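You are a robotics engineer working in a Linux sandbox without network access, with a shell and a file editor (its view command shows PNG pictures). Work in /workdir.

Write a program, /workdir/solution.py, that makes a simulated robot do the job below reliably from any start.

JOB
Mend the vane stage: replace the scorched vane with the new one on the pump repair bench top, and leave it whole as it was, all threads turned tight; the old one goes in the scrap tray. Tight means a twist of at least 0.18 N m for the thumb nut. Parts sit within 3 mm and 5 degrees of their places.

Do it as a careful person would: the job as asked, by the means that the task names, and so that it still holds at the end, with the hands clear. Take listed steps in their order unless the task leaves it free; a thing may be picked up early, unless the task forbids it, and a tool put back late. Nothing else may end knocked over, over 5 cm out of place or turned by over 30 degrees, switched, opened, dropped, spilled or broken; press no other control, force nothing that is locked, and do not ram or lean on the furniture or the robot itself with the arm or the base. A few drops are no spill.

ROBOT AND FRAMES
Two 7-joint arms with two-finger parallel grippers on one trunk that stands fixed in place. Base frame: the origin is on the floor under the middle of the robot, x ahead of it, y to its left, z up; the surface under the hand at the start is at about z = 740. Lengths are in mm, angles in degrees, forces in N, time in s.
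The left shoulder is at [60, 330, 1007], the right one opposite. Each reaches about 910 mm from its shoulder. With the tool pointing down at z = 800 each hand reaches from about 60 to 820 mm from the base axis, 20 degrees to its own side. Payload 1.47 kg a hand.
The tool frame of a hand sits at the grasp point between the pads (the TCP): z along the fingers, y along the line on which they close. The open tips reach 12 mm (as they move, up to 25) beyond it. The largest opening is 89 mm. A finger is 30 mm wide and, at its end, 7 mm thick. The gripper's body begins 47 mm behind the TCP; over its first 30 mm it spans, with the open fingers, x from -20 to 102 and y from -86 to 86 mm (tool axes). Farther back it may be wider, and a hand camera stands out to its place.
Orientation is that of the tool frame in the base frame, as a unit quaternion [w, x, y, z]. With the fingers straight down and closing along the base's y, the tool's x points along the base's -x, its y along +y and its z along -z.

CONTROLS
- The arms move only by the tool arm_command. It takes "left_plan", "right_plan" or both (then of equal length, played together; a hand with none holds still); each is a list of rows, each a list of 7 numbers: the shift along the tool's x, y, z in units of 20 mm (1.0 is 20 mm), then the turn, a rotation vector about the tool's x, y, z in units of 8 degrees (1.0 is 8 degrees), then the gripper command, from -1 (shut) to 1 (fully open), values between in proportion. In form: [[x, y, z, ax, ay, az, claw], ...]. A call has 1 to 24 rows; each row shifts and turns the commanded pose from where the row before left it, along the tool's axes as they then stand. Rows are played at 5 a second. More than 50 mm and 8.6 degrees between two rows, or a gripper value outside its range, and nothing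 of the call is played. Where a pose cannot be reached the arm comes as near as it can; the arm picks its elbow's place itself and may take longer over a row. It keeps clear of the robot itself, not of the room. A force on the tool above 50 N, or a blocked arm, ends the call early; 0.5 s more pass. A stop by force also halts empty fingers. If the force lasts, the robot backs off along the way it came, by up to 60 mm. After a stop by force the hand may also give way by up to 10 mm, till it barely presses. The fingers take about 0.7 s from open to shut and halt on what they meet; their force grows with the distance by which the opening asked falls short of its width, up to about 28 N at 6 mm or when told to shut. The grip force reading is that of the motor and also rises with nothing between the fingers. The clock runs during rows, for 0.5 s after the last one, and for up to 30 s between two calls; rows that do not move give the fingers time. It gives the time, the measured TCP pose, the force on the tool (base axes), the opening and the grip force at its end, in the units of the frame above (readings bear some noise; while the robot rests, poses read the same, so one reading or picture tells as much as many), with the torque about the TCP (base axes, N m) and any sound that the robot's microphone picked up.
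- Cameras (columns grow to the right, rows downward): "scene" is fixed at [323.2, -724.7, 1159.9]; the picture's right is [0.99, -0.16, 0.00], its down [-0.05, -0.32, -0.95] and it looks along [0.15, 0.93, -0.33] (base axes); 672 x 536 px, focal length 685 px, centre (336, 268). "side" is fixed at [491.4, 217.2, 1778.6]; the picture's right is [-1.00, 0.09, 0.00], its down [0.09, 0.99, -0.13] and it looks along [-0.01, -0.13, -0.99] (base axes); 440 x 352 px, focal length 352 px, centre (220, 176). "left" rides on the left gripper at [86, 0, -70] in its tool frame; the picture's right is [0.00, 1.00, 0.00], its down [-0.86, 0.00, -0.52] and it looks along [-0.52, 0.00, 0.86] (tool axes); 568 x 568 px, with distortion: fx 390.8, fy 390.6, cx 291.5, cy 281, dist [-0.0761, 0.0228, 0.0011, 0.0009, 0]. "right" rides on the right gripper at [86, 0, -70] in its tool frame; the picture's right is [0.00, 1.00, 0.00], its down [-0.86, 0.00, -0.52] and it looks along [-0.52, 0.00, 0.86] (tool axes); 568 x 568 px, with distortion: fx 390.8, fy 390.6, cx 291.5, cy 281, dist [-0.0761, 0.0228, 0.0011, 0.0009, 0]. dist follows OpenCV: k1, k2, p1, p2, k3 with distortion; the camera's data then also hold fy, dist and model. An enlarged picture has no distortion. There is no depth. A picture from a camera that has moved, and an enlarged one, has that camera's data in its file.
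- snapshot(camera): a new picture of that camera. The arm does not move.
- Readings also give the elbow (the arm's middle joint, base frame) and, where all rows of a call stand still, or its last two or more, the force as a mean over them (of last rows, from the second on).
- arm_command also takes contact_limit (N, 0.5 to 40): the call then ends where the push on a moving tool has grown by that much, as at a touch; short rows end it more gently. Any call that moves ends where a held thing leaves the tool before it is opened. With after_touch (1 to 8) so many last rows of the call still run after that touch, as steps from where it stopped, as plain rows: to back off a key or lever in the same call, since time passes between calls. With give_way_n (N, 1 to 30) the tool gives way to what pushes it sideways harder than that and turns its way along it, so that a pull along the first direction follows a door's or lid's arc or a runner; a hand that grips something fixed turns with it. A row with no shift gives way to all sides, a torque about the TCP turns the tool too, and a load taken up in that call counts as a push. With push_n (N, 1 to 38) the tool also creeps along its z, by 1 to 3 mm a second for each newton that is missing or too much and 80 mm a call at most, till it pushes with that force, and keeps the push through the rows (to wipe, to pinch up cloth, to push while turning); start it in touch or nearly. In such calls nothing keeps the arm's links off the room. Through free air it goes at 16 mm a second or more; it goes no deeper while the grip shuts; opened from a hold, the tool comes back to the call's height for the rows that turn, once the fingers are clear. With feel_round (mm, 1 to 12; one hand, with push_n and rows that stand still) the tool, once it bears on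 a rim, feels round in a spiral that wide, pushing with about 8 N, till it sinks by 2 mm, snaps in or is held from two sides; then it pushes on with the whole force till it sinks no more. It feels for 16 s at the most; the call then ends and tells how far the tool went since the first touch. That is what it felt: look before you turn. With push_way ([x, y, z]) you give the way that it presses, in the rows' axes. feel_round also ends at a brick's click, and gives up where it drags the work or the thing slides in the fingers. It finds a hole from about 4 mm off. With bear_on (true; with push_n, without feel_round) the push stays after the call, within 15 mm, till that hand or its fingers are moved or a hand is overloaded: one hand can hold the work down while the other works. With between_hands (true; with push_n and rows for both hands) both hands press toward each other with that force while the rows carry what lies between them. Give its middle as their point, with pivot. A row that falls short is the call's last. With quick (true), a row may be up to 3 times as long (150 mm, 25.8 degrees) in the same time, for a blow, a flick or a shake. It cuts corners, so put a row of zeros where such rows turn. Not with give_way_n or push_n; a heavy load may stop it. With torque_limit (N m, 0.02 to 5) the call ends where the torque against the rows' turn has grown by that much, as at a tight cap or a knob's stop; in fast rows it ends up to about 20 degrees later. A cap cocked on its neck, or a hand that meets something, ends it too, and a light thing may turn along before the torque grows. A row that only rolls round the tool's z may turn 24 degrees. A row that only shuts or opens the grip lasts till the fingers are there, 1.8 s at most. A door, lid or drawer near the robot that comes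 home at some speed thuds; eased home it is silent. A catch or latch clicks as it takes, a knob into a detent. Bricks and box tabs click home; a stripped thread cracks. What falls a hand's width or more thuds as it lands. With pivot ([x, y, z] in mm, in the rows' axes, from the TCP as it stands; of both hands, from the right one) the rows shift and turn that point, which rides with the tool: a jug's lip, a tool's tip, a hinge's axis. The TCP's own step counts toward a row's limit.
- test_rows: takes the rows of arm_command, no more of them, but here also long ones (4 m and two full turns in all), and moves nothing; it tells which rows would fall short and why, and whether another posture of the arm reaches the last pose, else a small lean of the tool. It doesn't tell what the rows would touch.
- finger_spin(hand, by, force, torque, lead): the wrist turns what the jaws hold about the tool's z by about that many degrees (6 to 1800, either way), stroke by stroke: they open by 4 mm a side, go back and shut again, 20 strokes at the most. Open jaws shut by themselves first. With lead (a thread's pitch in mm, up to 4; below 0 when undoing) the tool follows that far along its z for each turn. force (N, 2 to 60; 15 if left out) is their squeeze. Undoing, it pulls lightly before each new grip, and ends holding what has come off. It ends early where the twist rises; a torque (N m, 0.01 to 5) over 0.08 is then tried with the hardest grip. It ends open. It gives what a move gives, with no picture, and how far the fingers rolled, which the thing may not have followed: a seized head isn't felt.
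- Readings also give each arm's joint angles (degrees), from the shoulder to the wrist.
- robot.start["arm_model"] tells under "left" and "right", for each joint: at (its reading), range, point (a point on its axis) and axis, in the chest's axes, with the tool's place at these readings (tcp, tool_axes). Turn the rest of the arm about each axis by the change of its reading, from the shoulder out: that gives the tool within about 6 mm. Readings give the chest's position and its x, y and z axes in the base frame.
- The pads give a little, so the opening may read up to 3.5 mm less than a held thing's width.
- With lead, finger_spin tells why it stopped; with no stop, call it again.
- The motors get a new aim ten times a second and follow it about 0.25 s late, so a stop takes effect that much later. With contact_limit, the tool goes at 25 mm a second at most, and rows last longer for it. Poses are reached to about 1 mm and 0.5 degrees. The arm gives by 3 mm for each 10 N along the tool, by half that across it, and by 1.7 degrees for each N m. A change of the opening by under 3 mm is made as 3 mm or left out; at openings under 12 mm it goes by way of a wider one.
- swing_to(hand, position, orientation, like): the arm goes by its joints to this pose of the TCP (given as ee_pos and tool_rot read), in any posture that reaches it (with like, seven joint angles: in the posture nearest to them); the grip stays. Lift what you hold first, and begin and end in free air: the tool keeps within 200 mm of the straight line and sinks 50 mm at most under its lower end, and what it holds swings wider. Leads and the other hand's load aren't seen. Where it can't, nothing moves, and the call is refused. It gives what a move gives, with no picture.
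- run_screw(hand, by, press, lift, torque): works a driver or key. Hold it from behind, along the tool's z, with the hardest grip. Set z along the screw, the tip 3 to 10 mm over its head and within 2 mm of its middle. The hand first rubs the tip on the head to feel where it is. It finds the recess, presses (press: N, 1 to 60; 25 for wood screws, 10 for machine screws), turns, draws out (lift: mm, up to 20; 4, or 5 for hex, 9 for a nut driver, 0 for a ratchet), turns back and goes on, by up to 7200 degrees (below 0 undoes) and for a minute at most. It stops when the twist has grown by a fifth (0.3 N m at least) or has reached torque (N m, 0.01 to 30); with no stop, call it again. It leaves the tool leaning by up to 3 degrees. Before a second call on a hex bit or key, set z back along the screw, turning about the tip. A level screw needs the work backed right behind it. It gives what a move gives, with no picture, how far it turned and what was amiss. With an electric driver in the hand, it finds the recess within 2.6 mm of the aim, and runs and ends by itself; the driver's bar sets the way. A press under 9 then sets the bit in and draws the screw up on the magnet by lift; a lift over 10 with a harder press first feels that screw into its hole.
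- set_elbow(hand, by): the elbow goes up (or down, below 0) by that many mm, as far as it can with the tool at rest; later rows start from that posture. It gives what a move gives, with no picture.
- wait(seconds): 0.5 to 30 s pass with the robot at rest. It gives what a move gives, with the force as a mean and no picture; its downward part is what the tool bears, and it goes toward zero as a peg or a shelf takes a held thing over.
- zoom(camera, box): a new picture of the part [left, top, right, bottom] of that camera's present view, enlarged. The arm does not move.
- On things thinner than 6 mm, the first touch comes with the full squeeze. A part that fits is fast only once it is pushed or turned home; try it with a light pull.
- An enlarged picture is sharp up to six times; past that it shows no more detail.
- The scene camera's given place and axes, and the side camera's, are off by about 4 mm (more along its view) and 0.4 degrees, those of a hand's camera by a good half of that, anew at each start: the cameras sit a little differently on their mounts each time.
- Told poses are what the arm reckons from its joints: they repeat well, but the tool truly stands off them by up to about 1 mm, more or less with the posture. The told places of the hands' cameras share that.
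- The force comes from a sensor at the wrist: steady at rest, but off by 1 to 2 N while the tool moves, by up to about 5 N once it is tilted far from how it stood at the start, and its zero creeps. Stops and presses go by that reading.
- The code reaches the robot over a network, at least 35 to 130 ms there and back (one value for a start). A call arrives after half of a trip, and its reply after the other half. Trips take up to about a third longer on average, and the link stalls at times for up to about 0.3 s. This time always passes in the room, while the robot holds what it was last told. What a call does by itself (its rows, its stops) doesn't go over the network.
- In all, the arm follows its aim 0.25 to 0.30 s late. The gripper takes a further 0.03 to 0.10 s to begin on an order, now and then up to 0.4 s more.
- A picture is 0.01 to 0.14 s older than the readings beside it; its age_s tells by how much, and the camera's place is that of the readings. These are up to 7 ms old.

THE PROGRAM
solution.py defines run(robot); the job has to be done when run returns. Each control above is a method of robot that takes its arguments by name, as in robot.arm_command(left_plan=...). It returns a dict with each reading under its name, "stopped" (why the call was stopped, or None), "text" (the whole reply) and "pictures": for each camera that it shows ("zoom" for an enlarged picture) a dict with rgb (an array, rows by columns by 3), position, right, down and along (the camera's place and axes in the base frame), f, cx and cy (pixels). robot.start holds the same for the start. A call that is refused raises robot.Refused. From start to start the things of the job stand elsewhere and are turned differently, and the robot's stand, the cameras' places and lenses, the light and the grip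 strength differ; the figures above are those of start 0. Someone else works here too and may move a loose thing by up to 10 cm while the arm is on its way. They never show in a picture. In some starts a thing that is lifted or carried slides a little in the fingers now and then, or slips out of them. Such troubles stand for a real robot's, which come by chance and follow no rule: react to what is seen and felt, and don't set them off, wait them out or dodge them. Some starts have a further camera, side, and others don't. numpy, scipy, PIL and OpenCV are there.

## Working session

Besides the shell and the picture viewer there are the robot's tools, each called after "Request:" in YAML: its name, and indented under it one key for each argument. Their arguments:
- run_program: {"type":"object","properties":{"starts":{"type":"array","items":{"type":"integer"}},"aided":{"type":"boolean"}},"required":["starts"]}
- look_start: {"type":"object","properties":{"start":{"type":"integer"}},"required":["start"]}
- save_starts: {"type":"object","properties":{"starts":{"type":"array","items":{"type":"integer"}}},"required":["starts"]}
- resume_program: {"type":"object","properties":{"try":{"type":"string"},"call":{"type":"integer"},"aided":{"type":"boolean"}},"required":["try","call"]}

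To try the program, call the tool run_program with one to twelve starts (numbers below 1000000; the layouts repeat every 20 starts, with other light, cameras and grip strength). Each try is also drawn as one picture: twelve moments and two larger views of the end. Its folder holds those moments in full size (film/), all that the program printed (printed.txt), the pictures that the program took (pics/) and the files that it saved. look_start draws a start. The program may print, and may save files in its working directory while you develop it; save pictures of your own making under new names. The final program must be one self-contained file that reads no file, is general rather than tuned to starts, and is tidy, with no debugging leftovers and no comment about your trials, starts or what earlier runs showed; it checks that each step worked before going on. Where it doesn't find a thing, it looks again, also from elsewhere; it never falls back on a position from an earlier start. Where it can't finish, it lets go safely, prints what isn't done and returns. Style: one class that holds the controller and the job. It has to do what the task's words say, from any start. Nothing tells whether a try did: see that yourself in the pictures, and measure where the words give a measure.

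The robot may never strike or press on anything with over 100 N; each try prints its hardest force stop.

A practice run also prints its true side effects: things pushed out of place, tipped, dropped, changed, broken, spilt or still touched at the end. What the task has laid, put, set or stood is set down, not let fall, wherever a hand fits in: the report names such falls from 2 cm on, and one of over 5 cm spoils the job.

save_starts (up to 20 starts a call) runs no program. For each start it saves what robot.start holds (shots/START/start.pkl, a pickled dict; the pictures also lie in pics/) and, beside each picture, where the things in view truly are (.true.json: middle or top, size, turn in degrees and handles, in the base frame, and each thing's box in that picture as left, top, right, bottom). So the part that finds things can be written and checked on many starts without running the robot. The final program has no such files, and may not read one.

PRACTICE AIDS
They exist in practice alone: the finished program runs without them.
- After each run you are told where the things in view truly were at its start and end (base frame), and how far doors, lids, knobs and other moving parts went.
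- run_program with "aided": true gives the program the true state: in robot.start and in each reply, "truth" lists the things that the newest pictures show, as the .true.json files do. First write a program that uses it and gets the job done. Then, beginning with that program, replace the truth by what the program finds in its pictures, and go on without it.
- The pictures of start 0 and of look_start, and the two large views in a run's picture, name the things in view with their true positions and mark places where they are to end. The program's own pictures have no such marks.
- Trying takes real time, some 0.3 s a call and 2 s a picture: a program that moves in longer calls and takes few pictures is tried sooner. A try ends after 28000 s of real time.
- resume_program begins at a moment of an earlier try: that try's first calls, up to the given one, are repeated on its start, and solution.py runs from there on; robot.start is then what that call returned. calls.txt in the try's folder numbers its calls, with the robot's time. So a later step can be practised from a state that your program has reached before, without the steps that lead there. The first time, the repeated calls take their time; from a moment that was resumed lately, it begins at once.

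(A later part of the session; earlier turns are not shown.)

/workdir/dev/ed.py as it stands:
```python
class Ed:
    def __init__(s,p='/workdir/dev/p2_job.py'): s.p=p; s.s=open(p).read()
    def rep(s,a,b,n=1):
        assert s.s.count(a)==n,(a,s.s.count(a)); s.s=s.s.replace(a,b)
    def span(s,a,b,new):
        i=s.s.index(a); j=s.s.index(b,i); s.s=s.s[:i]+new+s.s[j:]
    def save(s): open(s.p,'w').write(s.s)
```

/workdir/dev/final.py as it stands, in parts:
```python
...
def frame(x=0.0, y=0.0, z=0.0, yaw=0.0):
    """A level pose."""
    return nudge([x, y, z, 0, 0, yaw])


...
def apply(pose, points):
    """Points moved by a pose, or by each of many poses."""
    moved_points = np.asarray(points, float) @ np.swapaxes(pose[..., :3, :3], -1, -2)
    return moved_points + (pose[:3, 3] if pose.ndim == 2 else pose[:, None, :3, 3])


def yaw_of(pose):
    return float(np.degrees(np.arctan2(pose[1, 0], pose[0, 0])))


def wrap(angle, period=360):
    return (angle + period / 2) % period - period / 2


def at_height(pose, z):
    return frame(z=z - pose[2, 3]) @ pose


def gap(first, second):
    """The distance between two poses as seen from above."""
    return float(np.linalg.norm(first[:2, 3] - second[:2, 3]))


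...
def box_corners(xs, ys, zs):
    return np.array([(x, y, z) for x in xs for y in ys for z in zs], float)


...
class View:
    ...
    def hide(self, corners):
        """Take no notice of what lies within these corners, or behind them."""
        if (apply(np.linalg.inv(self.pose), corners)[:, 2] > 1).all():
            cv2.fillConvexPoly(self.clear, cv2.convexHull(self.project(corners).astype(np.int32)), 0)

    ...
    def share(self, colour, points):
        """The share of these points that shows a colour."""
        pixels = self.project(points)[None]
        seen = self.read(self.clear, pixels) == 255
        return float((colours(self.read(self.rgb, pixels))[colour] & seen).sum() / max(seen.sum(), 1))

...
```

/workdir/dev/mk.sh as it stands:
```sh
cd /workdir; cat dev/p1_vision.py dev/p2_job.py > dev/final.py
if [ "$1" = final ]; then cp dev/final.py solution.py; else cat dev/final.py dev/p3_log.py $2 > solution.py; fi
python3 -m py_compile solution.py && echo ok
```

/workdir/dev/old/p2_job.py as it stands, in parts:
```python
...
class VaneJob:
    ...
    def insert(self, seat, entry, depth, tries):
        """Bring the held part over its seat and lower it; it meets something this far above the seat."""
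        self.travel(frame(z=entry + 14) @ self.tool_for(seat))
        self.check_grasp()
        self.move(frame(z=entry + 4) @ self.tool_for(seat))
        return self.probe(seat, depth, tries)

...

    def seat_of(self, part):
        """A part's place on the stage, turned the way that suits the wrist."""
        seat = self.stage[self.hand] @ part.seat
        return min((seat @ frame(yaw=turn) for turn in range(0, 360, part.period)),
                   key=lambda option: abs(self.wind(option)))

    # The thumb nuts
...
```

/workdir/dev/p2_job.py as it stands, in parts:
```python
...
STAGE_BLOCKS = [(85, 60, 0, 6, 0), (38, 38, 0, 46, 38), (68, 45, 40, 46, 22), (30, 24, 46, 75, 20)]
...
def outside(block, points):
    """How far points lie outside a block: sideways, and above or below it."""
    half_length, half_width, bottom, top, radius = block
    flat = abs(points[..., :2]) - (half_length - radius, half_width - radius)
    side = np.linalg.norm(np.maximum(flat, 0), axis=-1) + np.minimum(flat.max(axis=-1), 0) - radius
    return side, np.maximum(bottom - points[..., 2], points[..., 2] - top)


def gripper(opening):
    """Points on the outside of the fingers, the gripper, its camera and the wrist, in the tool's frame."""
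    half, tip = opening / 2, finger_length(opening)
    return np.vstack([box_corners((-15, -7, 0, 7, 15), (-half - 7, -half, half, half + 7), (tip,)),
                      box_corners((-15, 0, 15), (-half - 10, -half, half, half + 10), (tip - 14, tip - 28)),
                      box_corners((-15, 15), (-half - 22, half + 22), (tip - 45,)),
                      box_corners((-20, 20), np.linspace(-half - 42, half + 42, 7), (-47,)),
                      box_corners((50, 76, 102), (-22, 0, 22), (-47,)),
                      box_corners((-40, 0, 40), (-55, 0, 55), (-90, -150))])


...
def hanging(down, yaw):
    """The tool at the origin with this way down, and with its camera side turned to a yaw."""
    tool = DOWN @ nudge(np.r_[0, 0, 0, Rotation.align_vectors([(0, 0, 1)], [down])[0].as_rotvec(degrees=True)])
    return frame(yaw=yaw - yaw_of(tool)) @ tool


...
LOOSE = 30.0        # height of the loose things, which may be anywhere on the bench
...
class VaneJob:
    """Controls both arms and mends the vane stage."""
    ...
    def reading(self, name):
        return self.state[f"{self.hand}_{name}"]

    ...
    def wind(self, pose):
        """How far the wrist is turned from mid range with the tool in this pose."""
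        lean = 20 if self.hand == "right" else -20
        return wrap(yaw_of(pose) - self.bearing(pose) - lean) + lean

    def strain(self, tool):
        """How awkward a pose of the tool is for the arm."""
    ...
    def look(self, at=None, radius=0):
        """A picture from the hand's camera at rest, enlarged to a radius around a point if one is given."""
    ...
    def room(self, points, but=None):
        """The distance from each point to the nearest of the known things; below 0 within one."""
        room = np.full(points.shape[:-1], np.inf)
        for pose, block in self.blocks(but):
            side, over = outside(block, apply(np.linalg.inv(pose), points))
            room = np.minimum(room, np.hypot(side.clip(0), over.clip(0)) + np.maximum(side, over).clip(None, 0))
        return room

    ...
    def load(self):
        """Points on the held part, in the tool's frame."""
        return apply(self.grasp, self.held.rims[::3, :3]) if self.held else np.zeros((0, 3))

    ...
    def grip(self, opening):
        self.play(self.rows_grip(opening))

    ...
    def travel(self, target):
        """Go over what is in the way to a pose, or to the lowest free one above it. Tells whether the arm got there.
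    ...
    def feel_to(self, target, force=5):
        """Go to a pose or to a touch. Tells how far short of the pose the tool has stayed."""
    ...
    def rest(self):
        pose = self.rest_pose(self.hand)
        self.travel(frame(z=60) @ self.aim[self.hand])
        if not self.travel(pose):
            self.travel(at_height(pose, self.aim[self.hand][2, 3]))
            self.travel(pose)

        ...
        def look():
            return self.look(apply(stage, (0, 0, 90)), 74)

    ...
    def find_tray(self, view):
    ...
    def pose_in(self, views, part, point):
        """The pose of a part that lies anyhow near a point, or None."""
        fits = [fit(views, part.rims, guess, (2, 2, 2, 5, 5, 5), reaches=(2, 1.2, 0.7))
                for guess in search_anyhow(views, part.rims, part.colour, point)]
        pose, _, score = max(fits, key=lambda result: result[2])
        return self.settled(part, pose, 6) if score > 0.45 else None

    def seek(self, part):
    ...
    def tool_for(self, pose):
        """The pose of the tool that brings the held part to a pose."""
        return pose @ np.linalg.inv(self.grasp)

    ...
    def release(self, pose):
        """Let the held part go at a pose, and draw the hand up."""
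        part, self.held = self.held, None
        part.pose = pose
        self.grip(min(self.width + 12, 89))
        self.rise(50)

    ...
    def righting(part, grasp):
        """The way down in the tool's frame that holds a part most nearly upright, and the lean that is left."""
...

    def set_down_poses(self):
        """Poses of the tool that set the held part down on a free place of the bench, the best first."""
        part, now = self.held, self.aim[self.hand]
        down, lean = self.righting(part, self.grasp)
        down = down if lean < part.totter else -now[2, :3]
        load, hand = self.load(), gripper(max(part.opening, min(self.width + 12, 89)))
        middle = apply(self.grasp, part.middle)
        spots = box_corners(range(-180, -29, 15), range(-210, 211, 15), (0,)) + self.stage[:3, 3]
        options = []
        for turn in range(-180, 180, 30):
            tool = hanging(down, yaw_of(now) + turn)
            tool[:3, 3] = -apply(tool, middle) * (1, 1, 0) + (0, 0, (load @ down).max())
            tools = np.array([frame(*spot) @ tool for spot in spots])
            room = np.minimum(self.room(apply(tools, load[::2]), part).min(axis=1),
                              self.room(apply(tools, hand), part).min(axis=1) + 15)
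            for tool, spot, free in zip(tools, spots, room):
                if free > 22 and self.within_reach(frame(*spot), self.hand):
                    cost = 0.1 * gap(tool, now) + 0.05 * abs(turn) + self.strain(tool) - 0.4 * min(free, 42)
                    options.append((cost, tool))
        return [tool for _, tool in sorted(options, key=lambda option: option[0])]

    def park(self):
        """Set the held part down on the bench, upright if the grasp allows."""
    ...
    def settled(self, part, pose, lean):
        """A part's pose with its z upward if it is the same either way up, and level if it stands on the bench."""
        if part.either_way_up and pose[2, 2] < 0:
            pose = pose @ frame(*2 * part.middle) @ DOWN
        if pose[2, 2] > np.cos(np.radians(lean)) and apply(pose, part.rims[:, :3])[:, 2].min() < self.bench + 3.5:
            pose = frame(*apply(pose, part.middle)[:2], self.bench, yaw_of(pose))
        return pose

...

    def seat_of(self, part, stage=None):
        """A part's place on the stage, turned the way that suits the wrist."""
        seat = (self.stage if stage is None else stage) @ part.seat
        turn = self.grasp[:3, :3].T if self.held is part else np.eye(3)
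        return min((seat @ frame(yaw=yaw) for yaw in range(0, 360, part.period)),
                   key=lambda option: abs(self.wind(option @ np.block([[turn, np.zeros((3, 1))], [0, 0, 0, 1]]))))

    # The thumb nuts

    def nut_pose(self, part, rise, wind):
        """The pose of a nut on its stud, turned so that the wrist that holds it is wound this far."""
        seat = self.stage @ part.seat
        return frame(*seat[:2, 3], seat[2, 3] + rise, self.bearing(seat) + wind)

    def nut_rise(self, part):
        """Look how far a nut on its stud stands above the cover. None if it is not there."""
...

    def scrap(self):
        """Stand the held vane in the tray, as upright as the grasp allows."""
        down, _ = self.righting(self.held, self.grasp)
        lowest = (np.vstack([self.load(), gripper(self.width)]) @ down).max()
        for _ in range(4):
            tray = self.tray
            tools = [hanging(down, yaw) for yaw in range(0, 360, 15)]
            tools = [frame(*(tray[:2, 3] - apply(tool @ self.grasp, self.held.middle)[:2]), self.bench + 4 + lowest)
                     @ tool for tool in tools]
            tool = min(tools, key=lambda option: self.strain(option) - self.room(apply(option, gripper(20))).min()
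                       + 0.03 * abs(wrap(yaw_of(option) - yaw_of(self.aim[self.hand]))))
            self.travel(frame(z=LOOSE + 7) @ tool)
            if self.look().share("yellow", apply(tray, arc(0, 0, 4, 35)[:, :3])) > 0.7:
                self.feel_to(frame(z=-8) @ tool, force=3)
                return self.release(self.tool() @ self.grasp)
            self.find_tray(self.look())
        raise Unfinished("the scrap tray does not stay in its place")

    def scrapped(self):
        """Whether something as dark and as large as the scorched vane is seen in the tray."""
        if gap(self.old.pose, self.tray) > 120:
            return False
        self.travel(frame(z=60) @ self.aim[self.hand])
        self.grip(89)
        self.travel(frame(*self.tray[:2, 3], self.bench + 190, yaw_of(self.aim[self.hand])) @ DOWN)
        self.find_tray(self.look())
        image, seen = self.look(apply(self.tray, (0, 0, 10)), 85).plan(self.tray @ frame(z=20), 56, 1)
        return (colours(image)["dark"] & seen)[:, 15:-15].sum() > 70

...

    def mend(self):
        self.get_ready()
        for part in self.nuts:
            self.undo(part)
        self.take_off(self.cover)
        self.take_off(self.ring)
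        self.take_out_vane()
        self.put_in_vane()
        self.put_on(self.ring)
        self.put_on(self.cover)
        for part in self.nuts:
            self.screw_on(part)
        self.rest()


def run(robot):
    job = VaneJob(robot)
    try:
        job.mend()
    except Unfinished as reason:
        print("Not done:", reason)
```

View /workdir/v.png

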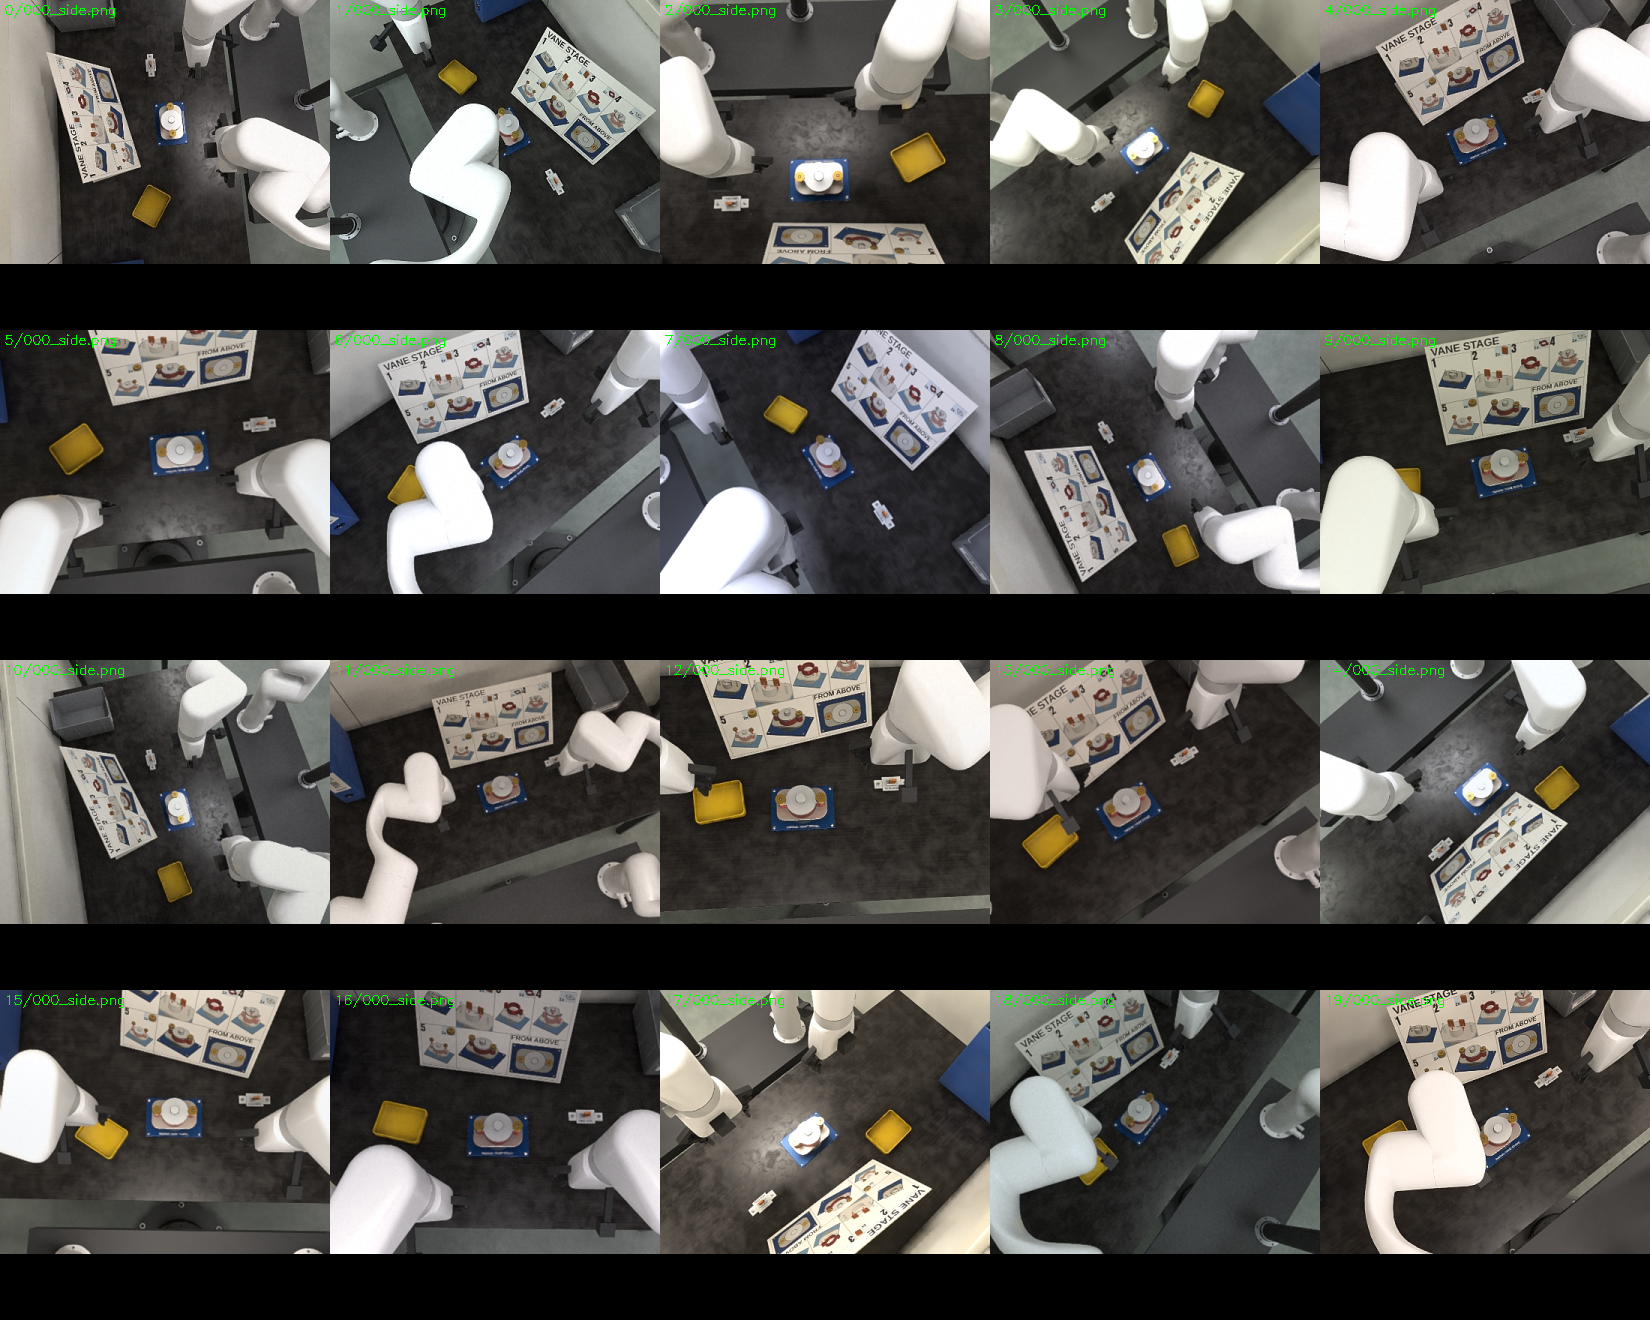

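```bash
cd /workdir; cat runs/031_start9/log.txt | cut -c1-210 | head -70; cat dev/e5.py
```

```text
 454.9 > seek left scorched vane
 477.9  likely_points (v1,v2,v3,v4) scorched vane [ 561. -141.  789.] = ([ 561.  -144.   794.2],[ 537.  -126.   746.2],[ 564.  -114.   746.2])
 498.2  pose_in (v5,v6,v7,v8) scorched vane [ 561.  -144.   794.2] = <556.8 -126.7 789.2 y13.5 t13.4,-55.7>
 498.2 > pick_up right scorched vane
 498.2  best_hold scorched vane = (grip18,<562.8 -152.5 801.0 y103.5 t0.9,0.2>)
 507.9  feel_to <562.1 -152.7 846.0 y103.5 t0.9,0.2> = 14.43 at <561.8 -153.1 860.4 y103.6 t0.8,0.4> F [-0.4, -0.5, 0.5] w 28.5
 507.9 pick_up = False
 507.9 scrapped = False
 507.9 > seek right scorched vane
 525.7  likely_points (v9,v10,v11,v12) scorched vane [ 556.78 -126.71  789.19] = ([ 559.78 -141.71  794.2 ],[ 532.78 -129.71  842.2 ],[ 580.78 -162.71  746.2 ])
 546.3  pose_in (v13,v14,v15,v16) scorched vane [ 559.78 -141.71  794.2 ] = <563.4 -155.0 788.9 y-166.7 t-13.2,55.7>
 546.3 > pick_up right scorched vane
 546.3  best_hold scorched vane = (grip18,<562.7 -152.6 800.7 y-76.7 t0.6,0.1>)
 561.2  feel_to <562.2 -152.7 845.7 y-76.7 t0.6,0.1> = 14.49 at <561.7 -152.3 860.2 y-76.8 t0.6,0.1> F [-0.1, -0.1, 0.4] w 27.5
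 561.2 pick_up = False
 561.2 scrapped = False
 561.2 > seek right scorched vane
 578.4  likely_points (v17,v18,v19,v20) scorched vane [ 563.4  -155.02  788.92] = ([ 560.4  -143.02  794.2 ],[ 536.4  -125.02  746.2 ],[ 563.4  -113.02  746.2 ])
 598.6  pose_in (v21,v22,v23,v24) scorched vane [ 560.4  -143.02  794.2 ] = <556.7 -126.7 788.8 y13.4 t13.3,-55.7>
 598.6 > pick_up right scorched vane
 598.6  > draw_out right scorched vane
 609.0   feel_to <566.4 -151.9 806.1 y-60.0 t2.5,-4.3> = 11.56 at <567.6 -152.0 817.7 y-59.9 t2.7,-4.5> F [0.1, 0.1, 0.5] w 0.0
 613.9   feel_to <579.1 -174.7 854.9 y-59.9 t2.7,-4.5> = 0.19 at <579.5 -175.2 854.8 y-59.9 t2.8,-4.5> F [0.1, 0.0, -0.6] w 0.0
 613.9 pick_up = False
 613.9 scrapped = False
 613.9 > seek right scorched vane
 631.5  likely_points (v25,v26,v27,v28) scorched vane [ 571.67 -152.72  788.84] = ([ 547.67 -209.72  746.2 ],[544.67 -71.72 834.2 ],[ 565.67 -170.72  810.2 ])
 651.8  pose_in (v29,v30,v31,v32) scorched vane [ 547.67 -209.72  746.2 ] = <547.7 -208.6 718.3 y74.8 t-7.8,-2.1>
 651.8 > pick_up right scorched vane
 651.8  best_hold scorched vane = (grip18,<550.9 -213.2 768.2 y-15.2 t1.1,4.0>)
 658.7  feel_to <550.0 -216.3 813.1 y-15.2 t1.1,4.0> = 0.81 at <550.8 -216.3 813.5 y-15.3 t1.1,3.8> F [0.1, 0.0, -0.1] w 27.5
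 664.5  feel_to <550.9 -213.1 766.2 y-15.2 t1.1,4.0> = 0.19 at <550.6 -213.3 766.4 y-15.3 t1.1,3.8> F [0.0, -0.1, 0.0] w 27.5
 665.5  close_on scorched vane <547.7 -208.6 718.3 y74.8 t-7.8,-2.1> grip18 = True at <550.5 -213.3 766.4 y-15.3 t1.1,3.8> F [-0.2, -0.1, -0.1] w 18.4
 666.8   feel_to <550.6 -214.3 783.8 y-15.2 t1.1,4.0> 14 = -0.15 at <549.9 -214.9 783.9 y-15.3 t1.1,3.8> F [-0.2, 0.0, -0.4] w 17.9
 666.8  lift = True
 666.8 pick_up = True
 666.8 > scrap right
 672.5  TRUE scorched vane [  0.7   2.7 -22.8] -165.0 97 [799.0, 810.0]
 675.1  feel_to <564.3 189.2 783.4 y-75.0 t-1.8,6.7> = -0.91 at <565.4 189.3 782.5 y-75.1 t-1.5,6.8> F [0.1, 0.0, -0.3] w 17.9
 675.1  > release right <563.1 198.8 735.1 y14.9>
 680.5  TRAVEL SHORT <561.7 198.7 930.2 y-75.0> at <564.7 189.3 896.8 y-75.3 t-1.5,5.9> J [47.0, 71.2, -20.0, 18.1, 24.3, 88.9, 116.3]
 681.6  tray_in v34 <561.7 198.7 739.5 y80.5> = <565.8 200.8 740.2 y80.2>
 682.8 scrapped = True

def _case(robot):
    import glob, re
    t = robot.start['time_s']
    for f in glob.glob('/workdir/runs/%s*/log.txt' % _CASES):
        L = open(f).read().split('\n')
        for l in L:
            if 'CASE' in l and abs(float(l.split()[0]) - t) < 0.055:
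                d = f[:-8]; n0 = int(re.search(r'views (\d+)', l).group(1)); s = d.split('start')[-1]
                c = pickle.load(open(d + '/case%03d.pkl' % n0, 'rb')); v = pickle.load(open(d + '/v%03d.pkl' % (n0 + 7), 'rb'))
                st = robot.start; robot.start = pickle.load(open('/workdir/shots/%s/start.pkl' % s, 'rb'))
                job = VaneJob(robot); _J[0] = job; job.state = st; job.aim = {h: job.tool(h) for h in SHOULDER}; job.hand = v['hand']
                for h, m in zip(('left', 'right'), [x for x in L if 'mount' in x]):
                    job.mount[h] = nudge(np.array(m.split('mount')[1].strip(' []').split(), float))
                    q = re.search(r'<(\S+) (\S+) (\S+) y(\S+)>', m).groups(); job.stages[h] = frame(*map(float, q))
                job.tray, job.holder = v['tray'], v['holder']
                for p, q in zip(_parts(job), v['poses']): p.pose = q
                part = [p for p in _parts(job) if p.name == c['name'] and p.pose is None][0]
                part.pose = frame(*c['truth']['centre'])
                return job, part
_CASES = '019'
def _run(robot):
    job, part = _case(robot)
    job.look_round = lambda point, height, radius=0, f=job.look_round: f(point, height, radius)
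    for _ in range(6):
        if part is job.old:
            with suppress(Lost):
                job.seek(part)
                if job.pick_up(part): job.scrap()
            if job.scrapped(): break
        else:
            job.recover(part)
            if job.parked(part): break
    else: print('Not done')
```

```bash
cd /workdir; cat > /tmp/e.py <<'E'
import sys; sys.path.insert(0,'/workdir/dev')
from ed import Ed
e=Ed()
e.rep('''    return np.vstack([box_corners((-15, -7, 0, 7, 15), (-half - 7, -half, half, half + 7), (tip,)),
                      box_corners((-15, 0, 15), (-half - 10, -half, half, half + 10), (tip - 14, tip - 28)),
''','''    width = np.linspace(-15, 15, 5)
    return np.vstack([box_corners(width, (-half - 7, -half, half, half + 7), (tip, tip - 6)),
                      box_corners(width, (-half - 10, -half, half, half + 10), np.arange(tip - 12, tip - 31, -6)),
''')
e.rep('''        pose, _, score = max(fits, key=lambda result: result[2])
        return self.settled(part, pose, 6) if score > 0.45 else None
''','''        fits = [(score, pose) for pose, _, score in fits if score > 0.45 and not self.sunk(part, pose)]
        return self.settled(part, max(fits, key=lambda result: result[0])[1], 6) if fits else None

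    def sunk(self, part, pose):
        """Whether a pose has a part deep in the bench or in the stage's foot."""
        points = apply(pose, part.rims[:, :3])
        side, over = outside(STAGE_BLOCKS[0], apply(np.linalg.inv(self.stage), points))
        return points[:, 2].min() < self.bench - 5 or ((side < -5) & (points[:, 2] < self.bench + 1)).any()
''')
e.rep('side, over = outside(STAGE_BLOCKS[0]','side, _ = outside(STAGE_BLOCKS[0]')
e.rep('''        down, lean = self.righting(part, self.grasp)
        down = down if lean < part.totter else -now[2, :3]
        load, hand''','''        down = self.way_down()
        load, hand''')
e.rep('''    def set_down_poses(self):''','''    def way_down(self):
        """The way down in the tool's frame that stands the held part upright; the present one if there is none."""
        down, lean = self.righting(self.held, self.grasp)
        return down if lean < self.held.totter else -self.aim[self.hand][2, :3]

    def set_down_poses(self):''')
e.span('    def seat_of(self, part, stage=None):','    # The thumb nuts','''    def seat_of(self, part):
        """A part's place on the stage, turned the way that suits the wrist."""
        options = [self.stage @ part.seat @ frame(yaw=yaw) for yaw in range(0, 360, part.period)]
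        return min(options, key=lambda seat: abs(self.wind(self.tool_for(seat) if self.held is part else seat)))

''')
e.span('    def scrap(self):','    def scrapped(self):','''    def pose_in_tray(self):
        """The pose of the tool that sets the held vane down in the middle of the tray."""
        def cost(tool):
            turn = wrap(yaw_of(tool) - yaw_of(self.aim[self.hand]))
            return self.strain(tool) + 0.03 * abs(turn) - self.room(apply(tool, gripper(20)), self.held).min()

        down, middle = self.way_down(), apply(self.grasp, self.held.middle)
        height = self.bench + 4 + (np.vstack([self.load(), gripper(self.width)]) @ down).max()
        tools = [hanging(down, yaw) for yaw in range(0, 360, 15)]
        return min((frame(*(self.tray[:3, 3] - apply(tool, middle))[:2], height) @ tool for tool in tools), key=cost)

    def scrap(self):
        """Set the held vane down in the tray, once that is seen to be still under the hand."""
        inside = box_corners(range(-52, 53, 4), range(-36, 37, 4), (4,))
        for _ in range(4):
            tray, tool = self.tray, self.pose_in_tray()
            if not self.travel(frame(z=LOOSE + 7) @ tool):
                continue
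            view = self.look()
            view.hide(apply(self.tool(), self.load()))
            if view.share("yellow", apply(tray, inside)) < 0.8:
                self.find_tray(view)
            if gap(tray, self.tray) < 10 and self.travel(frame(z=LOOSE + 7) @ tool):
                self.feel_to(frame(z=-30) @ tool, force=3)
                return self.release(self.tool() @ self.grasp)
        self.park()

''')
e.span('    def mend(self):','def run(robot):','''    def let_go(self):
        """Set down whatever is held, and draw the hand back."""
        with suppress(Lost, Unfinished, self.robot.Refused):
            if self.held:
                self.park()
        with suppress(Lost, self.robot.Refused):
            if self.held:
                self.feel_to(at_height(self.aim[self.hand], self.bench), force=4)
                self.release(self.tool() @ self.grasp)
        with suppress(self.robot.Refused):
            self.grip(max(self.reading("grip_width"), 45))
            self.rest()

    def mend(self):
        steps = [("find the things on the bench", self.get_ready, ()),
                 ("undo the first thumb nut", self.undo, self.nuts[:1]),
                 ("undo the second thumb nut", self.undo, self.nuts[1:]),
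                 ("take the end cover off", self.take_off, [self.cover]),
                 ("take the stator ring off", self.take_off, [self.ring]),
                 ("scrap the scorched vane", self.take_out_vane, ()),
                 ("put the new vane in", self.put_in_vane, ()),
                 ("put the stator ring on", self.put_on, [self.ring]),
                 ("put the end cover on", self.put_on, [self.cover]),
                 ("tighten the first thumb nut", self.screw_on, self.nuts[:1]),
                 ("tighten the second thumb nut", self.screw_on, self.nuts[1:])]
        for index, (_, step, parts) in enumerate(steps):
            try:
                step(*parts)
            except (Unfinished, self.robot.Refused) as reason:
                self.let_go()
                print(f"Stopped: {reason}. Not done: {', '.join(name for name, _, _ in steps[index:])}.")
                return
        self.rest()
        print("The vane stage is mended.")


''')
i=e.s.index('def run(robot):'); e.s=e.s[:i]+'def run(robot):\n    VaneJob(robot).mend()\n'
e.save()
E
python3 /tmp/e.py && sh dev/mk.sh
```

```text
ok
```

Request:
run_program:
  starts: [0,1,2,3,4,6,14,16]
  aided: true

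```text
start 0: the program ran to its end; ended at 1225 s after 697 calls; force stops 0; side effects: none; picture: runs/032_start0/film.png
truly, at the start (base frame, mm): vane middle [506.0, -200.0, 758.0], turned -90.0 degrees; stator ring middle [446.0, 50.0, 801.0], turned -90.0 degrees; end cover middle [446.0, 50.0, 828.0], turned -90.0 degrees; thumb nut middle [446.0, 100.0, 830.0], turned -90.0 degrees; thumb nut middle [446.0, 0.0, 830.0], turned -90.0 degrees; scrap top [547.0, 359.0, 744.0], turned -123.0 degrees; vane stage leaflet middle [719.0, 28.0, 873.0], turned -77.0 degrees; scrap tray middle [547.0, 359.0, 752.0], turned -123.0 degrees
truly, at the end (base frame, mm): stator ring middle [446.0, 50.0, 801.0], turned -90.0 degrees; end cover middle [446.0, 50.0, 828.0], turned -90.0 degrees; thumb nut middle [416.0, 201.0, 747.0], turned 129.0 degrees; thumb nut middle [447.0, 0.0, 830.0], turned 7.0 degrees; scorched vane middle [542.0, 357.0, 758.0], turned -60.0 degrees; scrap top [547.0, 359.0, 744.0], turned -123.0 degrees; scrap tray middle [547.0, 359.0, 752.0], turned -123.0 degrees; ring binder middle [736.0, 590.0, 899.0], turned -90.0 degrees
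 147.8  ! park Lost 
 444.3  ! into_slot Lost 
1216.1 ! screw_on Unfinished a thumb nut is not tight
Stopped: a thumb nut is not tight. Not done: tighten the first thumb nut, tighten the second thumb nut.
end t 1224.8 real 662

start 1: the program ran to its end; ended at 649 s after 401 calls; force stops 0; side effects: none; picture: runs/032_start1/film.png
truly, at the start (base frame, mm): vane middle [606.0, -200.0, 758.0], turned -90.0 degrees; stator ring middle [546.0, 50.0, 801.0], turned -90.0 degrees; end cover middle [546.0, 50.0, 828.0], turned -90.0 degrees; thumb nut middle [546.0, 100.0, 830.0], turned -90.0 degrees; thumb nut middle [546.0, 0.0, 830.0], turned -90.0 degrees; scrap top [476.0, 346.0, 744.0], turned -68.0 degrees; scrap tray middle [476.0, 346.0, 752.0], turned -68.0 degrees
truly, at the end (base frame, mm): vane middle [547.0, 28.0, 800.0], turned -90.0 degrees; stator ring middle [546.0, 50.0, 801.0], turned -90.0 degrees; end cover middle [547.0, 50.0, 828.0], turned -90.0 degrees; thumb nut middle [546.0, 100.0, 830.0], turned 102.0 degrees; thumb nut middle [546.0, 0.0, 830.0], turned 103.0 degrees; scorched vane middle [473.0, 345.0, 758.0], turned -90.0 degrees; scrap top [476.0, 346.0, 744.0], turned -68.0 degrees; scrap tray middle [476.0, 346.0, 752.0], turned -68.0 degrees

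end t 649.0 real 327

start 2: the program ran to its end; ended at 647 s after 399 calls; force stops 0; side effects: none; picture: runs/032_start2/film.png
truly, at the start (base frame, mm): vane middle [506.0, -200.0, 758.0], turned -90.0 degrees; stator ring middle [446.0, 50.0, 801.0], turned -90.0 degrees; end cover middle [446.0, 50.0, 828.0], turned -90.0 degrees; thumb nut middle [446.0, 100.0, 830.0], turned -90.0 degrees; thumb nut middle [446.0, 0.0, 830.0], turned -90.0 degrees; scrap top [391.0, 334.0, 744.0], turned -64.0 degrees; vane stage leaflet middle [666.0, 126.0, 873.0], turned -92.0 degrees; scrap tray middle [391.0, 334.0, 752.0], turned -64.0 degrees
truly, at the end (base frame, mm): vane middle [446.0, 29.0, 800.0], turned -90.0 degrees; stator ring middle [446.0, 50.0, 801.0], turned -90.0 degrees; end cover middle [446.0, 50.0, 828.0], turned -90.0 degrees; thumb nut middle [446.0, 100.0, 830.0], turned 96.0 degrees; thumb nut middle [446.0, 0.0, 830.0], turned 106.0 degrees; scorched vane middle [388.0, 332.0, 758.0], turned -90.0 degrees; scrap top [391.0, 334.0, 744.0], turned -64.0 degrees; scrap tray middle [391.0, 334.0, 752.0], turned -64.0 degrees; ring binder middle [736.0, 590.0, 899.0], turned -90.0 degrees

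end t 646.8 real 328

start 3: the program ran to its end; ended at 659 s after 406 calls; force stops 0; side effects: none; picture: runs/032_start3/film.png
truly, at the start (base frame, mm): vane middle [556.0, -250.0, 758.0], turned -90.0 degrees; stator ring middle [496.0, 0.0, 801.0], turned -90.0 degrees; end cover middle [496.0, 0.0, 828.0], turned -90.0 degrees; thumb nut middle [496.0, 50.0, 830.0], turned -90.0 degrees; thumb nut middle [496.0, -50.0, 830.0], turned -90.0 degrees; scrap top [486.0, 325.0, 744.0], turned -70.0 degrees; scrap tray middle [486.0, 325.0, 752.0], turned -70.0 degrees; vane stage leaflet middle [759.0, -41.0, 873.0], turned -76.0 degrees
truly, at the end (base frame, mm): stator ring middle [496.0, 0.0, 801.0], turned -90.0 degrees; end cover middle [496.0, 0.0, 828.0], turned -90.0 degrees; thumb nut middle [496.0, 50.0, 830.0], turned 92.0 degrees; thumb nut middle [496.0, -50.0, 830.0], turned 91.0 degrees; scorched vane middle [483.0, 322.0, 758.0], turned -91.0 degrees; scrap top [486.0, 325.0, 744.0], turned -70.0 degrees; scrap tray middle [486.0, 325.0, 752.0], turned -70.0 degrees

end t 658.6 real 322

start 4: the program ran to its end; ended at 542 s after 409 calls; force stops 0; side effects: none; picture: runs/032_start4/film.png
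truly, at the start (base frame, mm): vane middle [606.0, -350.0, 758.0], turned -90.0 degrees; stator ring middle [546.0, -100.0, 801.0], turned -90.0 degrees; end cover middle [546.0, -100.0, 828.0], turned -90.0 degrees; thumb nut middle [546.0, -50.0, 830.0], turned -90.0 degrees; thumb nut middle [546.0, -150.0, 830.0], turned -90.0 degrees; scrap top [573.0, 181.0, 744.0], turned -108.0 degrees; scrap tray middle [573.0, 181.0, 752.0], turned -108.0 degrees
truly, at the end (base frame, mm): vane middle [546.0, -127.0, 795.0], turned 90.0 degrees; stator ring middle [501.0, -264.0, 755.0], turned -150.0 degrees; end cover middle [396.0, -54.0, 752.0], turned -128.0 degrees; thumb nut middle [517.0, 51.0, 747.0], turned 111.0 degrees; thumb nut middle [428.0, -143.0, 747.0], turned 91.0 degrees; scorched vane middle [567.0, 182.0, 758.0], turned -90.0 degrees; scrap top [573.0, 181.0, 744.0], turned -108.0 degrees; scrap tray middle [573.0, 181.0, 752.0], turned -108.0 degrees
 373.0  ! into_slot Lost 
 536.8 ! put_in_vane Unfinished the new vane is not in its slot
Stopped: the new vane is not in its slot. Not done: put the new vane in, put the stator ring on, put the end cover on, tighten the first thumb nut, ti
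end t 542.4 real 251

start 6: the program ran to its end; ended at 662 s after 405 calls; force stops 0; side effects: none; picture: runs/032_start6/film.png
truly, at the start (base frame, mm): vane middle [556.0, -300.0, 758.0], turned -90.0 degrees; stator ring middle [496.0, -50.0, 801.0], turned -90.0 degrees; end cover middle [496.0, -50.0, 828.0], turned -90.0 degrees; thumb nut middle [496.0, 0.0, 830.0], turned -90.0 degrees; thumb nut middle [496.0, -100.0, 830.0], turned -90.0 degrees; scrap top [620.0, 261.0, 744.0], turned -68.0 degrees; scrap tray middle [620.0, 261.0, 752.0], turned -68.0 degrees
truly, at the end (base frame, mm): vane middle [496.0, -71.0, 800.0], turned -90.0 degrees; stator ring middle [496.0, -50.0, 801.0], turned -90.0 degrees; end cover middle [496.0, -50.0, 828.0], turned -90.0 degrees; thumb nut middle [496.0, 0.0, 830.0], turned 80.0 degrees; thumb nut middle [496.0, -100.0, 830.0], turned 59.0 degrees; scorched vane middle [617.0, 257.0, 758.0], turned -75.0 degrees; scrap top [620.0, 261.0, 744.0], turned -68.0 degrees; scrap tray middle [620.0, 261.0, 752.0], turned -68.0 degrees

end t 662.3 real 327

start 14: the program ran to its end; ended at 659 s after 403 calls; force stops 0; side effects: none; picture: runs/032_start14/film.png
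truly, at the start (base frame, mm): vane middle [506.0, -200.0, 758.0], turned -90.0 degrees; stator ring middle [446.0, 50.0, 801.0], turned -90.0 degrees; end cover middle [446.0, 50.0, 828.0], turned -90.0 degrees; thumb nut middle [446.0, 100.0, 830.0], turned -90.0 degrees; thumb nut middle [446.0, 0.0, 830.0], turned -90.0 degrees; scrap top [624.0, 248.0, 744.0], turned -91.0 degrees; scrap tray middle [624.0, 248.0, 752.0], turned -91.0 degrees; vane stage leaflet middle [639.0, -73.0, 873.0], turned -88.0 degrees
truly, at the end (base frame, mm): vane middle [446.0, 71.0, 800.0], turned -90.0 degrees; stator ring middle [446.0, 51.0, 801.0], turned -90.0 degrees; end cover middle [447.0, 50.0, 828.0], turned -90.0 degrees; thumb nut middle [446.0, 100.0, 830.0], turned 95.0 degrees; thumb nut middle [446.0, 0.0, 830.0], turned 105.0 degrees; scorched vane middle [623.0, 248.0, 758.0], turned 45.0 degrees; scrap top [624.0, 248.0, 744.0], turned -91.0 degrees; ring binder middle [736.0, 590.0, 899.0], turned -90.0 degrees

end t 658.7 real 331

start 16: the program ran to its end; ended at 612 s after 458 calls; force stops 0; side effects: none; picture: runs/032_start16/film.png
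truly, at the start (base frame, mm): vane middle [656.0, -250.0, 758.0], turned -90.0 degrees; stator ring middle [596.0, 0.0, 801.0], turned -90.0 degrees; end cover middle [596.0, 0.0, 828.0], turned -90.0 degrees; thumb nut middle [596.0, 50.0, 830.0], turned -90.0 degrees; thumb nut middle [596.0, -50.0, 830.0], turned -90.0 degrees; scrap top [628.0, 274.0, 744.0], turned -103.0 degrees; scrap tray middle [628.0, 274.0, 752.0], turned -103.0 degrees
truly, at the end (base frame, mm): vane middle [596.0, -21.0, 800.0], turned -90.0 degrees; stator ring middle [596.0, 1.0, 801.0], turned -90.0 degrees; end cover middle [596.0, 0.0, 828.0], turned -90.0 degrees; thumb nut middle [537.0, 151.0, 747.0], turned 129.0 degrees; thumb nut middle [596.0, -50.0, 830.0], turned 66.0 degrees; scorched vane middle [622.0, 267.0, 758.0], turned -90.0 degrees; scrap top [628.0, 274.0, 744.0], turned -103.0 degrees
 604.6 ! screw_on Unfinished a thumb nut is not tight
Stopped: a thumb nut is not tight. Not done: tighten the second thumb nut.
end t 611.6 real 302
```

```bash
cd /workdir; grep -n "" runs/032_start16/log.txt | sed -n '/screw_on/,$p' | tail -75 | cut -d: -f2- | cut -c1-190 | head -60
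```

```text
 436.1  lift = True
 436.1  > onto_studs right <596.1 -48.5 829.1 y52.9>
 439.3   TRUE thumb nut [ -0.4  -0.3 -20.5] 97.0 0 [849.0, 863.0]
 439.3   fit (v41) <595.7 -48.0 849.1 y52.8> d [ 0.01  0.74  0.23  0.01 -0.09  0.  ] q0.98
 445.1   feel_to <596.8 -49.1 853.5 y52.9> 6 = 3.17 at <596.6 -49.4 856.7 y52.8 t-0.3,0.0> F [-0.5, -0.1, 0.4] w 25.6
 445.1  onto_studs = True
 507.6   # stopped in row 4 (right hand): the torque grew by   F [-0.8, 0.0, 0.6] w 25.0 [595.8, -48.8, 849.5] J [158.5, -66.6, -100.5, 86.7, -65.8, 82.0, -51.9]
 509.1  run_down thumb nut 6.00 = True
 509.1  > tighten right thumb nut
0.00 0.26 0.31 0.22 0.20 0.13 0.11 0.03 0.18 0.36 0.39  519.2  tighten = True
 523.4  nut_rise thumb nut = 0.36
 523.4 > screw_on right thumb nut
 525.2  TRAVEL SHORT <536.7 152.5 817.8 y30.0> at <561.8 64.9 868.3 y29.3> J [175.4, -76.2, -90.3, 74.1, -76.6, 93.5, 40.5]
 526.3  part_in v43 thumb nut <536.7 152.5 740.3 y0.0> 15 = <537.0 152.3 740.4 y0.0>
 527.3  TRAVEL SHORT <537.0 152.3 817.9 y30.0> at <562.8 64.2 869.4 y29.0> J [175.4, -77.4, -88.7, 74.0, -78.2, 94.7, 41.1]
 529.0   TRAVEL SHORT <595.9 51.5 900.6 y26.3> at <565.4 62.7 871.3 y29.0> J [175.5, -77.2, -88.7, 73.4, -78.1, 94.9, 40.6]
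 531.0  nut_rise thumb nut = None
 531.9  TRAVEL SHORT <537.0 152.3 817.9 y30.0> at <565.7 63.6 871.3 y28.4 t0.3,0.3> J [175.2, -77.3, -88.6, 73.8, -78.2, 94.4, 41.3]
 533.0  part_in v45 thumb nut <537.0 152.3 740.4 y0.0> 15 = <536.8 152.2 740.4 y0.0>
 534.0  TRAVEL SHORT <536.8 152.2 817.9 y30.0> at <565.7 63.6 871.2 y28.4 t0.3,0.3> J [175.1, -77.3, -88.6, 73.9, -78.2, 94.3, 41.3]
 535.7   TRAVEL SHORT <595.9 51.5 900.6 y25.9> at <569.4 61.6 874.3 y27.9 t0.3,0.4> J [175.2, -77.0, -88.6, 73.1, -78.1, 94.6, 41.1]
 537.9  nut_rise thumb nut = None
 538.8  TRAVEL SHORT <536.8 152.2 817.9 y30.0> at <568.6 62.2 873.7 y28.0 t0.3,0.4> J [175.3, -75.7, -90.4, 73.3, -76.3, 93.2, 41.0]
 539.8  part_in v47 thumb nut <536.8 152.2 740.4 y0.0> 15 = <536.9 152.2 740.4 y0.0>
 540.8  TRAVEL SHORT <536.9 152.2 817.9 y30.0> at <569.0 62.8 873.4 y27.9 t0.3,0.4> J [175.4, -75.7, -90.4, 73.0, -76.3, 93.2, 40.9]
 542.5   TRAVEL SHORT <595.9 51.5 900.6 y25.7> at <571.5 60.6 876.0 y27.9 t0.4,0.4> J [175.4, -73.9, -92.5, 72.7, -74.0, 91.9, 40.2]
 544.7  nut_rise thumb nut = None
 545.7  TRAVEL SHORT <536.9 152.2 817.9 y30.0> at <570.8 61.2 874.8 y27.9 t0.3,0.6> J [175.3, -75.2, -90.9, 72.9, -75.7, 92.9, 40.6]
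 546.7  part_in v49 thumb nut <536.9 152.2 740.4 y0.0> 15 = <536.9 152.2 740.5 y0.0>
 547.7  TRAVEL SHORT <536.9 152.2 818.0 y30.0> at <570.5 62.5 874.7 y27.9 t0.3,0.4> J [175.6, -75.2, -91.0, 72.6, -75.7, 93.0, 40.6]
 549.4   TRAVEL SHORT <595.9 51.5 900.6 y25.8> at <573.7 60.3 876.9 y27.4 t0.3,0.4> J [175.7, -76.3, -89.3, 71.9, -77.2, 94.4, 40.8]
 551.4  nut_rise thumb nut = None
 552.3  TRAVEL SHORT <536.9 152.2 818.0 y30.0> at <573.3 60.7 876.6 y27.4 t0.3,0.4> J [175.6, -75.2, -90.8, 72.0, -75.8, 93.3, 40.7]
 553.4  part_in v51 thumb nut <536.9 152.2 740.5 y0.0> 15 = <537.1 152.0 740.5 y0.0>
 554.4  TRAVEL SHORT <537.1 152.0 818.0 y30.0> at <572.2 61.2 875.8 y27.4 t0.3,0.4> J [175.6, -75.3, -90.8, 72.3, -75.8, 93.2, 40.8]
 556.1   TRAVEL SHORT <595.9 51.5 900.6 y25.5> at <575.1 59.4 878.9 y26.9 t0.5,0.8> J [175.2, -76.3, -89.1, 72.2, -77.3, 94.1, 41.2]
 558.1  nut_rise thumb nut = None
 559.0  TRAVEL SHORT <537.1 152.0 818.0 y30.0> at <575.4 59.8 878.1 y26.8 t0.5,0.8> J [175.3, -75.2, -90.6, 72.1, -75.9, 93.0, 41.0]
 560.0  part_in v53 thumb nut <537.1 152.0 740.5 y0.0> 15 = <537.0 152.2 740.5 y0.0>
 561.0  TRAVEL SHORT <537.0 152.2 818.0 y30.0> at <574.2 60.5 877.3 y26.9 t0.5,0.8> J [175.3, -75.3, -90.6, 72.4, -75.9, 93.0, 41.2]
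 562.7   TRAVEL SHORT <595.9 51.5 900.6 y25.2> at <575.4 60.0 879.2 y26.9 t0.5,0.8> J [175.3, -75.2, -90.5, 72.1, -75.8, 93.1, 40.9]
 564.7  nut_rise thumb nut = None
 565.6  TRAVEL SHORT <537.0 152.2 818.0 y30.0> at <574.5 60.7 878.1 y26.9 t0.5,0.8> J [175.3, -75.2, -90.6, 72.2, -75.8, 93.0, 41.1]
 566.7  part_in v55 thumb nut <537.0 152.2 740.5 y0.0> 15 = <537.1 152.0 740.5 y0.0>
 567.6  TRAVEL SHORT <537.1 152.0 818.0 y30.0> at <574.6 60.7 878.3 y26.9 t0.5,0.8> J [175.3, -75.2, -90.6, 72.2, -75.8, 93.0, 41.1]
 569.4   TRAVEL SHORT <595.9 51.5 900.6 y25.2> at <575.4 60.0 879.3 y26.9 t0.5,0.8> J [175.4, -75.1, -90.6, 72.0, -75.8, 93.1, 40.9]
 571.4  nut_rise thumb nut = None
 572.3  TRAVEL SHORT <537.1 152.0 818.0 y30.0> at <575.1 61.3 878.2 y26.9 t0.5,0.8> J [175.6, -75.2, -90.7, 71.9, -75.8, 93.0, 41.0]
 573.3  part_in v57 thumb nut <537.1 152.0 740.5 y0.0> 15 = <536.8 152.0 740.5 y0.0>
 574.3  TRAVEL SHORT <536.8 152.0 818.0 y30.0> at <574.3 62.1 878.3 y26.9 t0.5,0.8> J [175.6, -75.2, -90.7, 72.0, -75.8, 93.0, 41.1]
 576.0   TRAVEL SHORT <595.9 51.5 900.6 y25.1> at <576.5 60.1 880.4 y26.3 t0.5,0.9> J [175.5, -76.3, -88.9, 71.6, -77.4, 94.3, 41.4]
 578.0  nut_rise thumb nut = None
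 579.0  TRAVEL SHORT <536.8 152.0 818.0 y30.0> at <576.4 59.8 878.9 y26.3 t0.5,0.9> J [175.5, -74.9, -91.0, 71.7, -75.5, 92.8, 41.1]
 580.0  part_in v59 thumb nut <536.8 152.0 740.5 y0.0> 15 = <536.9 152.3 740.6 y0.0>
 581.0  TRAVEL SHORT <536.9 152.3 818.1 y30.0> at <575.9 60.5 879.2 y26.3 t0.5,0.9> J [175.4, -74.9, -90.9, 71.9, -75.5, 92.8, 41.3]
 582.7   TRAVEL SHORT <595.9 51.5 900.6 y24.7> at <578.3 58.6 881.1 y26.3 t0.5,1.0> J [175.4, -76.4, -88.8, 71.4, -77.5, 94.3, 41.1]
 584.7  nut_rise thumb nut = None
 585.6  TRAVEL SHORT <536.9 152.3 818.1 y30.0> at <577.8 60.1 880.0 y26.3 t0.5,1.0> J [175.5, -75.2, -90.5, 71.5, -75.9, 93.0, 41.0]
 586.7  part_in v61 thumb nut <536.9 152.3 740.6 y0.0> 15 = <536.8 152.1 740.6 y0.0>
 587.6  TRAVEL SHORT <536.8 152.1 818.1 y30.0> at <577.0 60.5 878.9 y26.5 t0.5,0.9> J [175.5, -75.3, -90.6, 71.6, -75.9, 93.0, 41.1]
```

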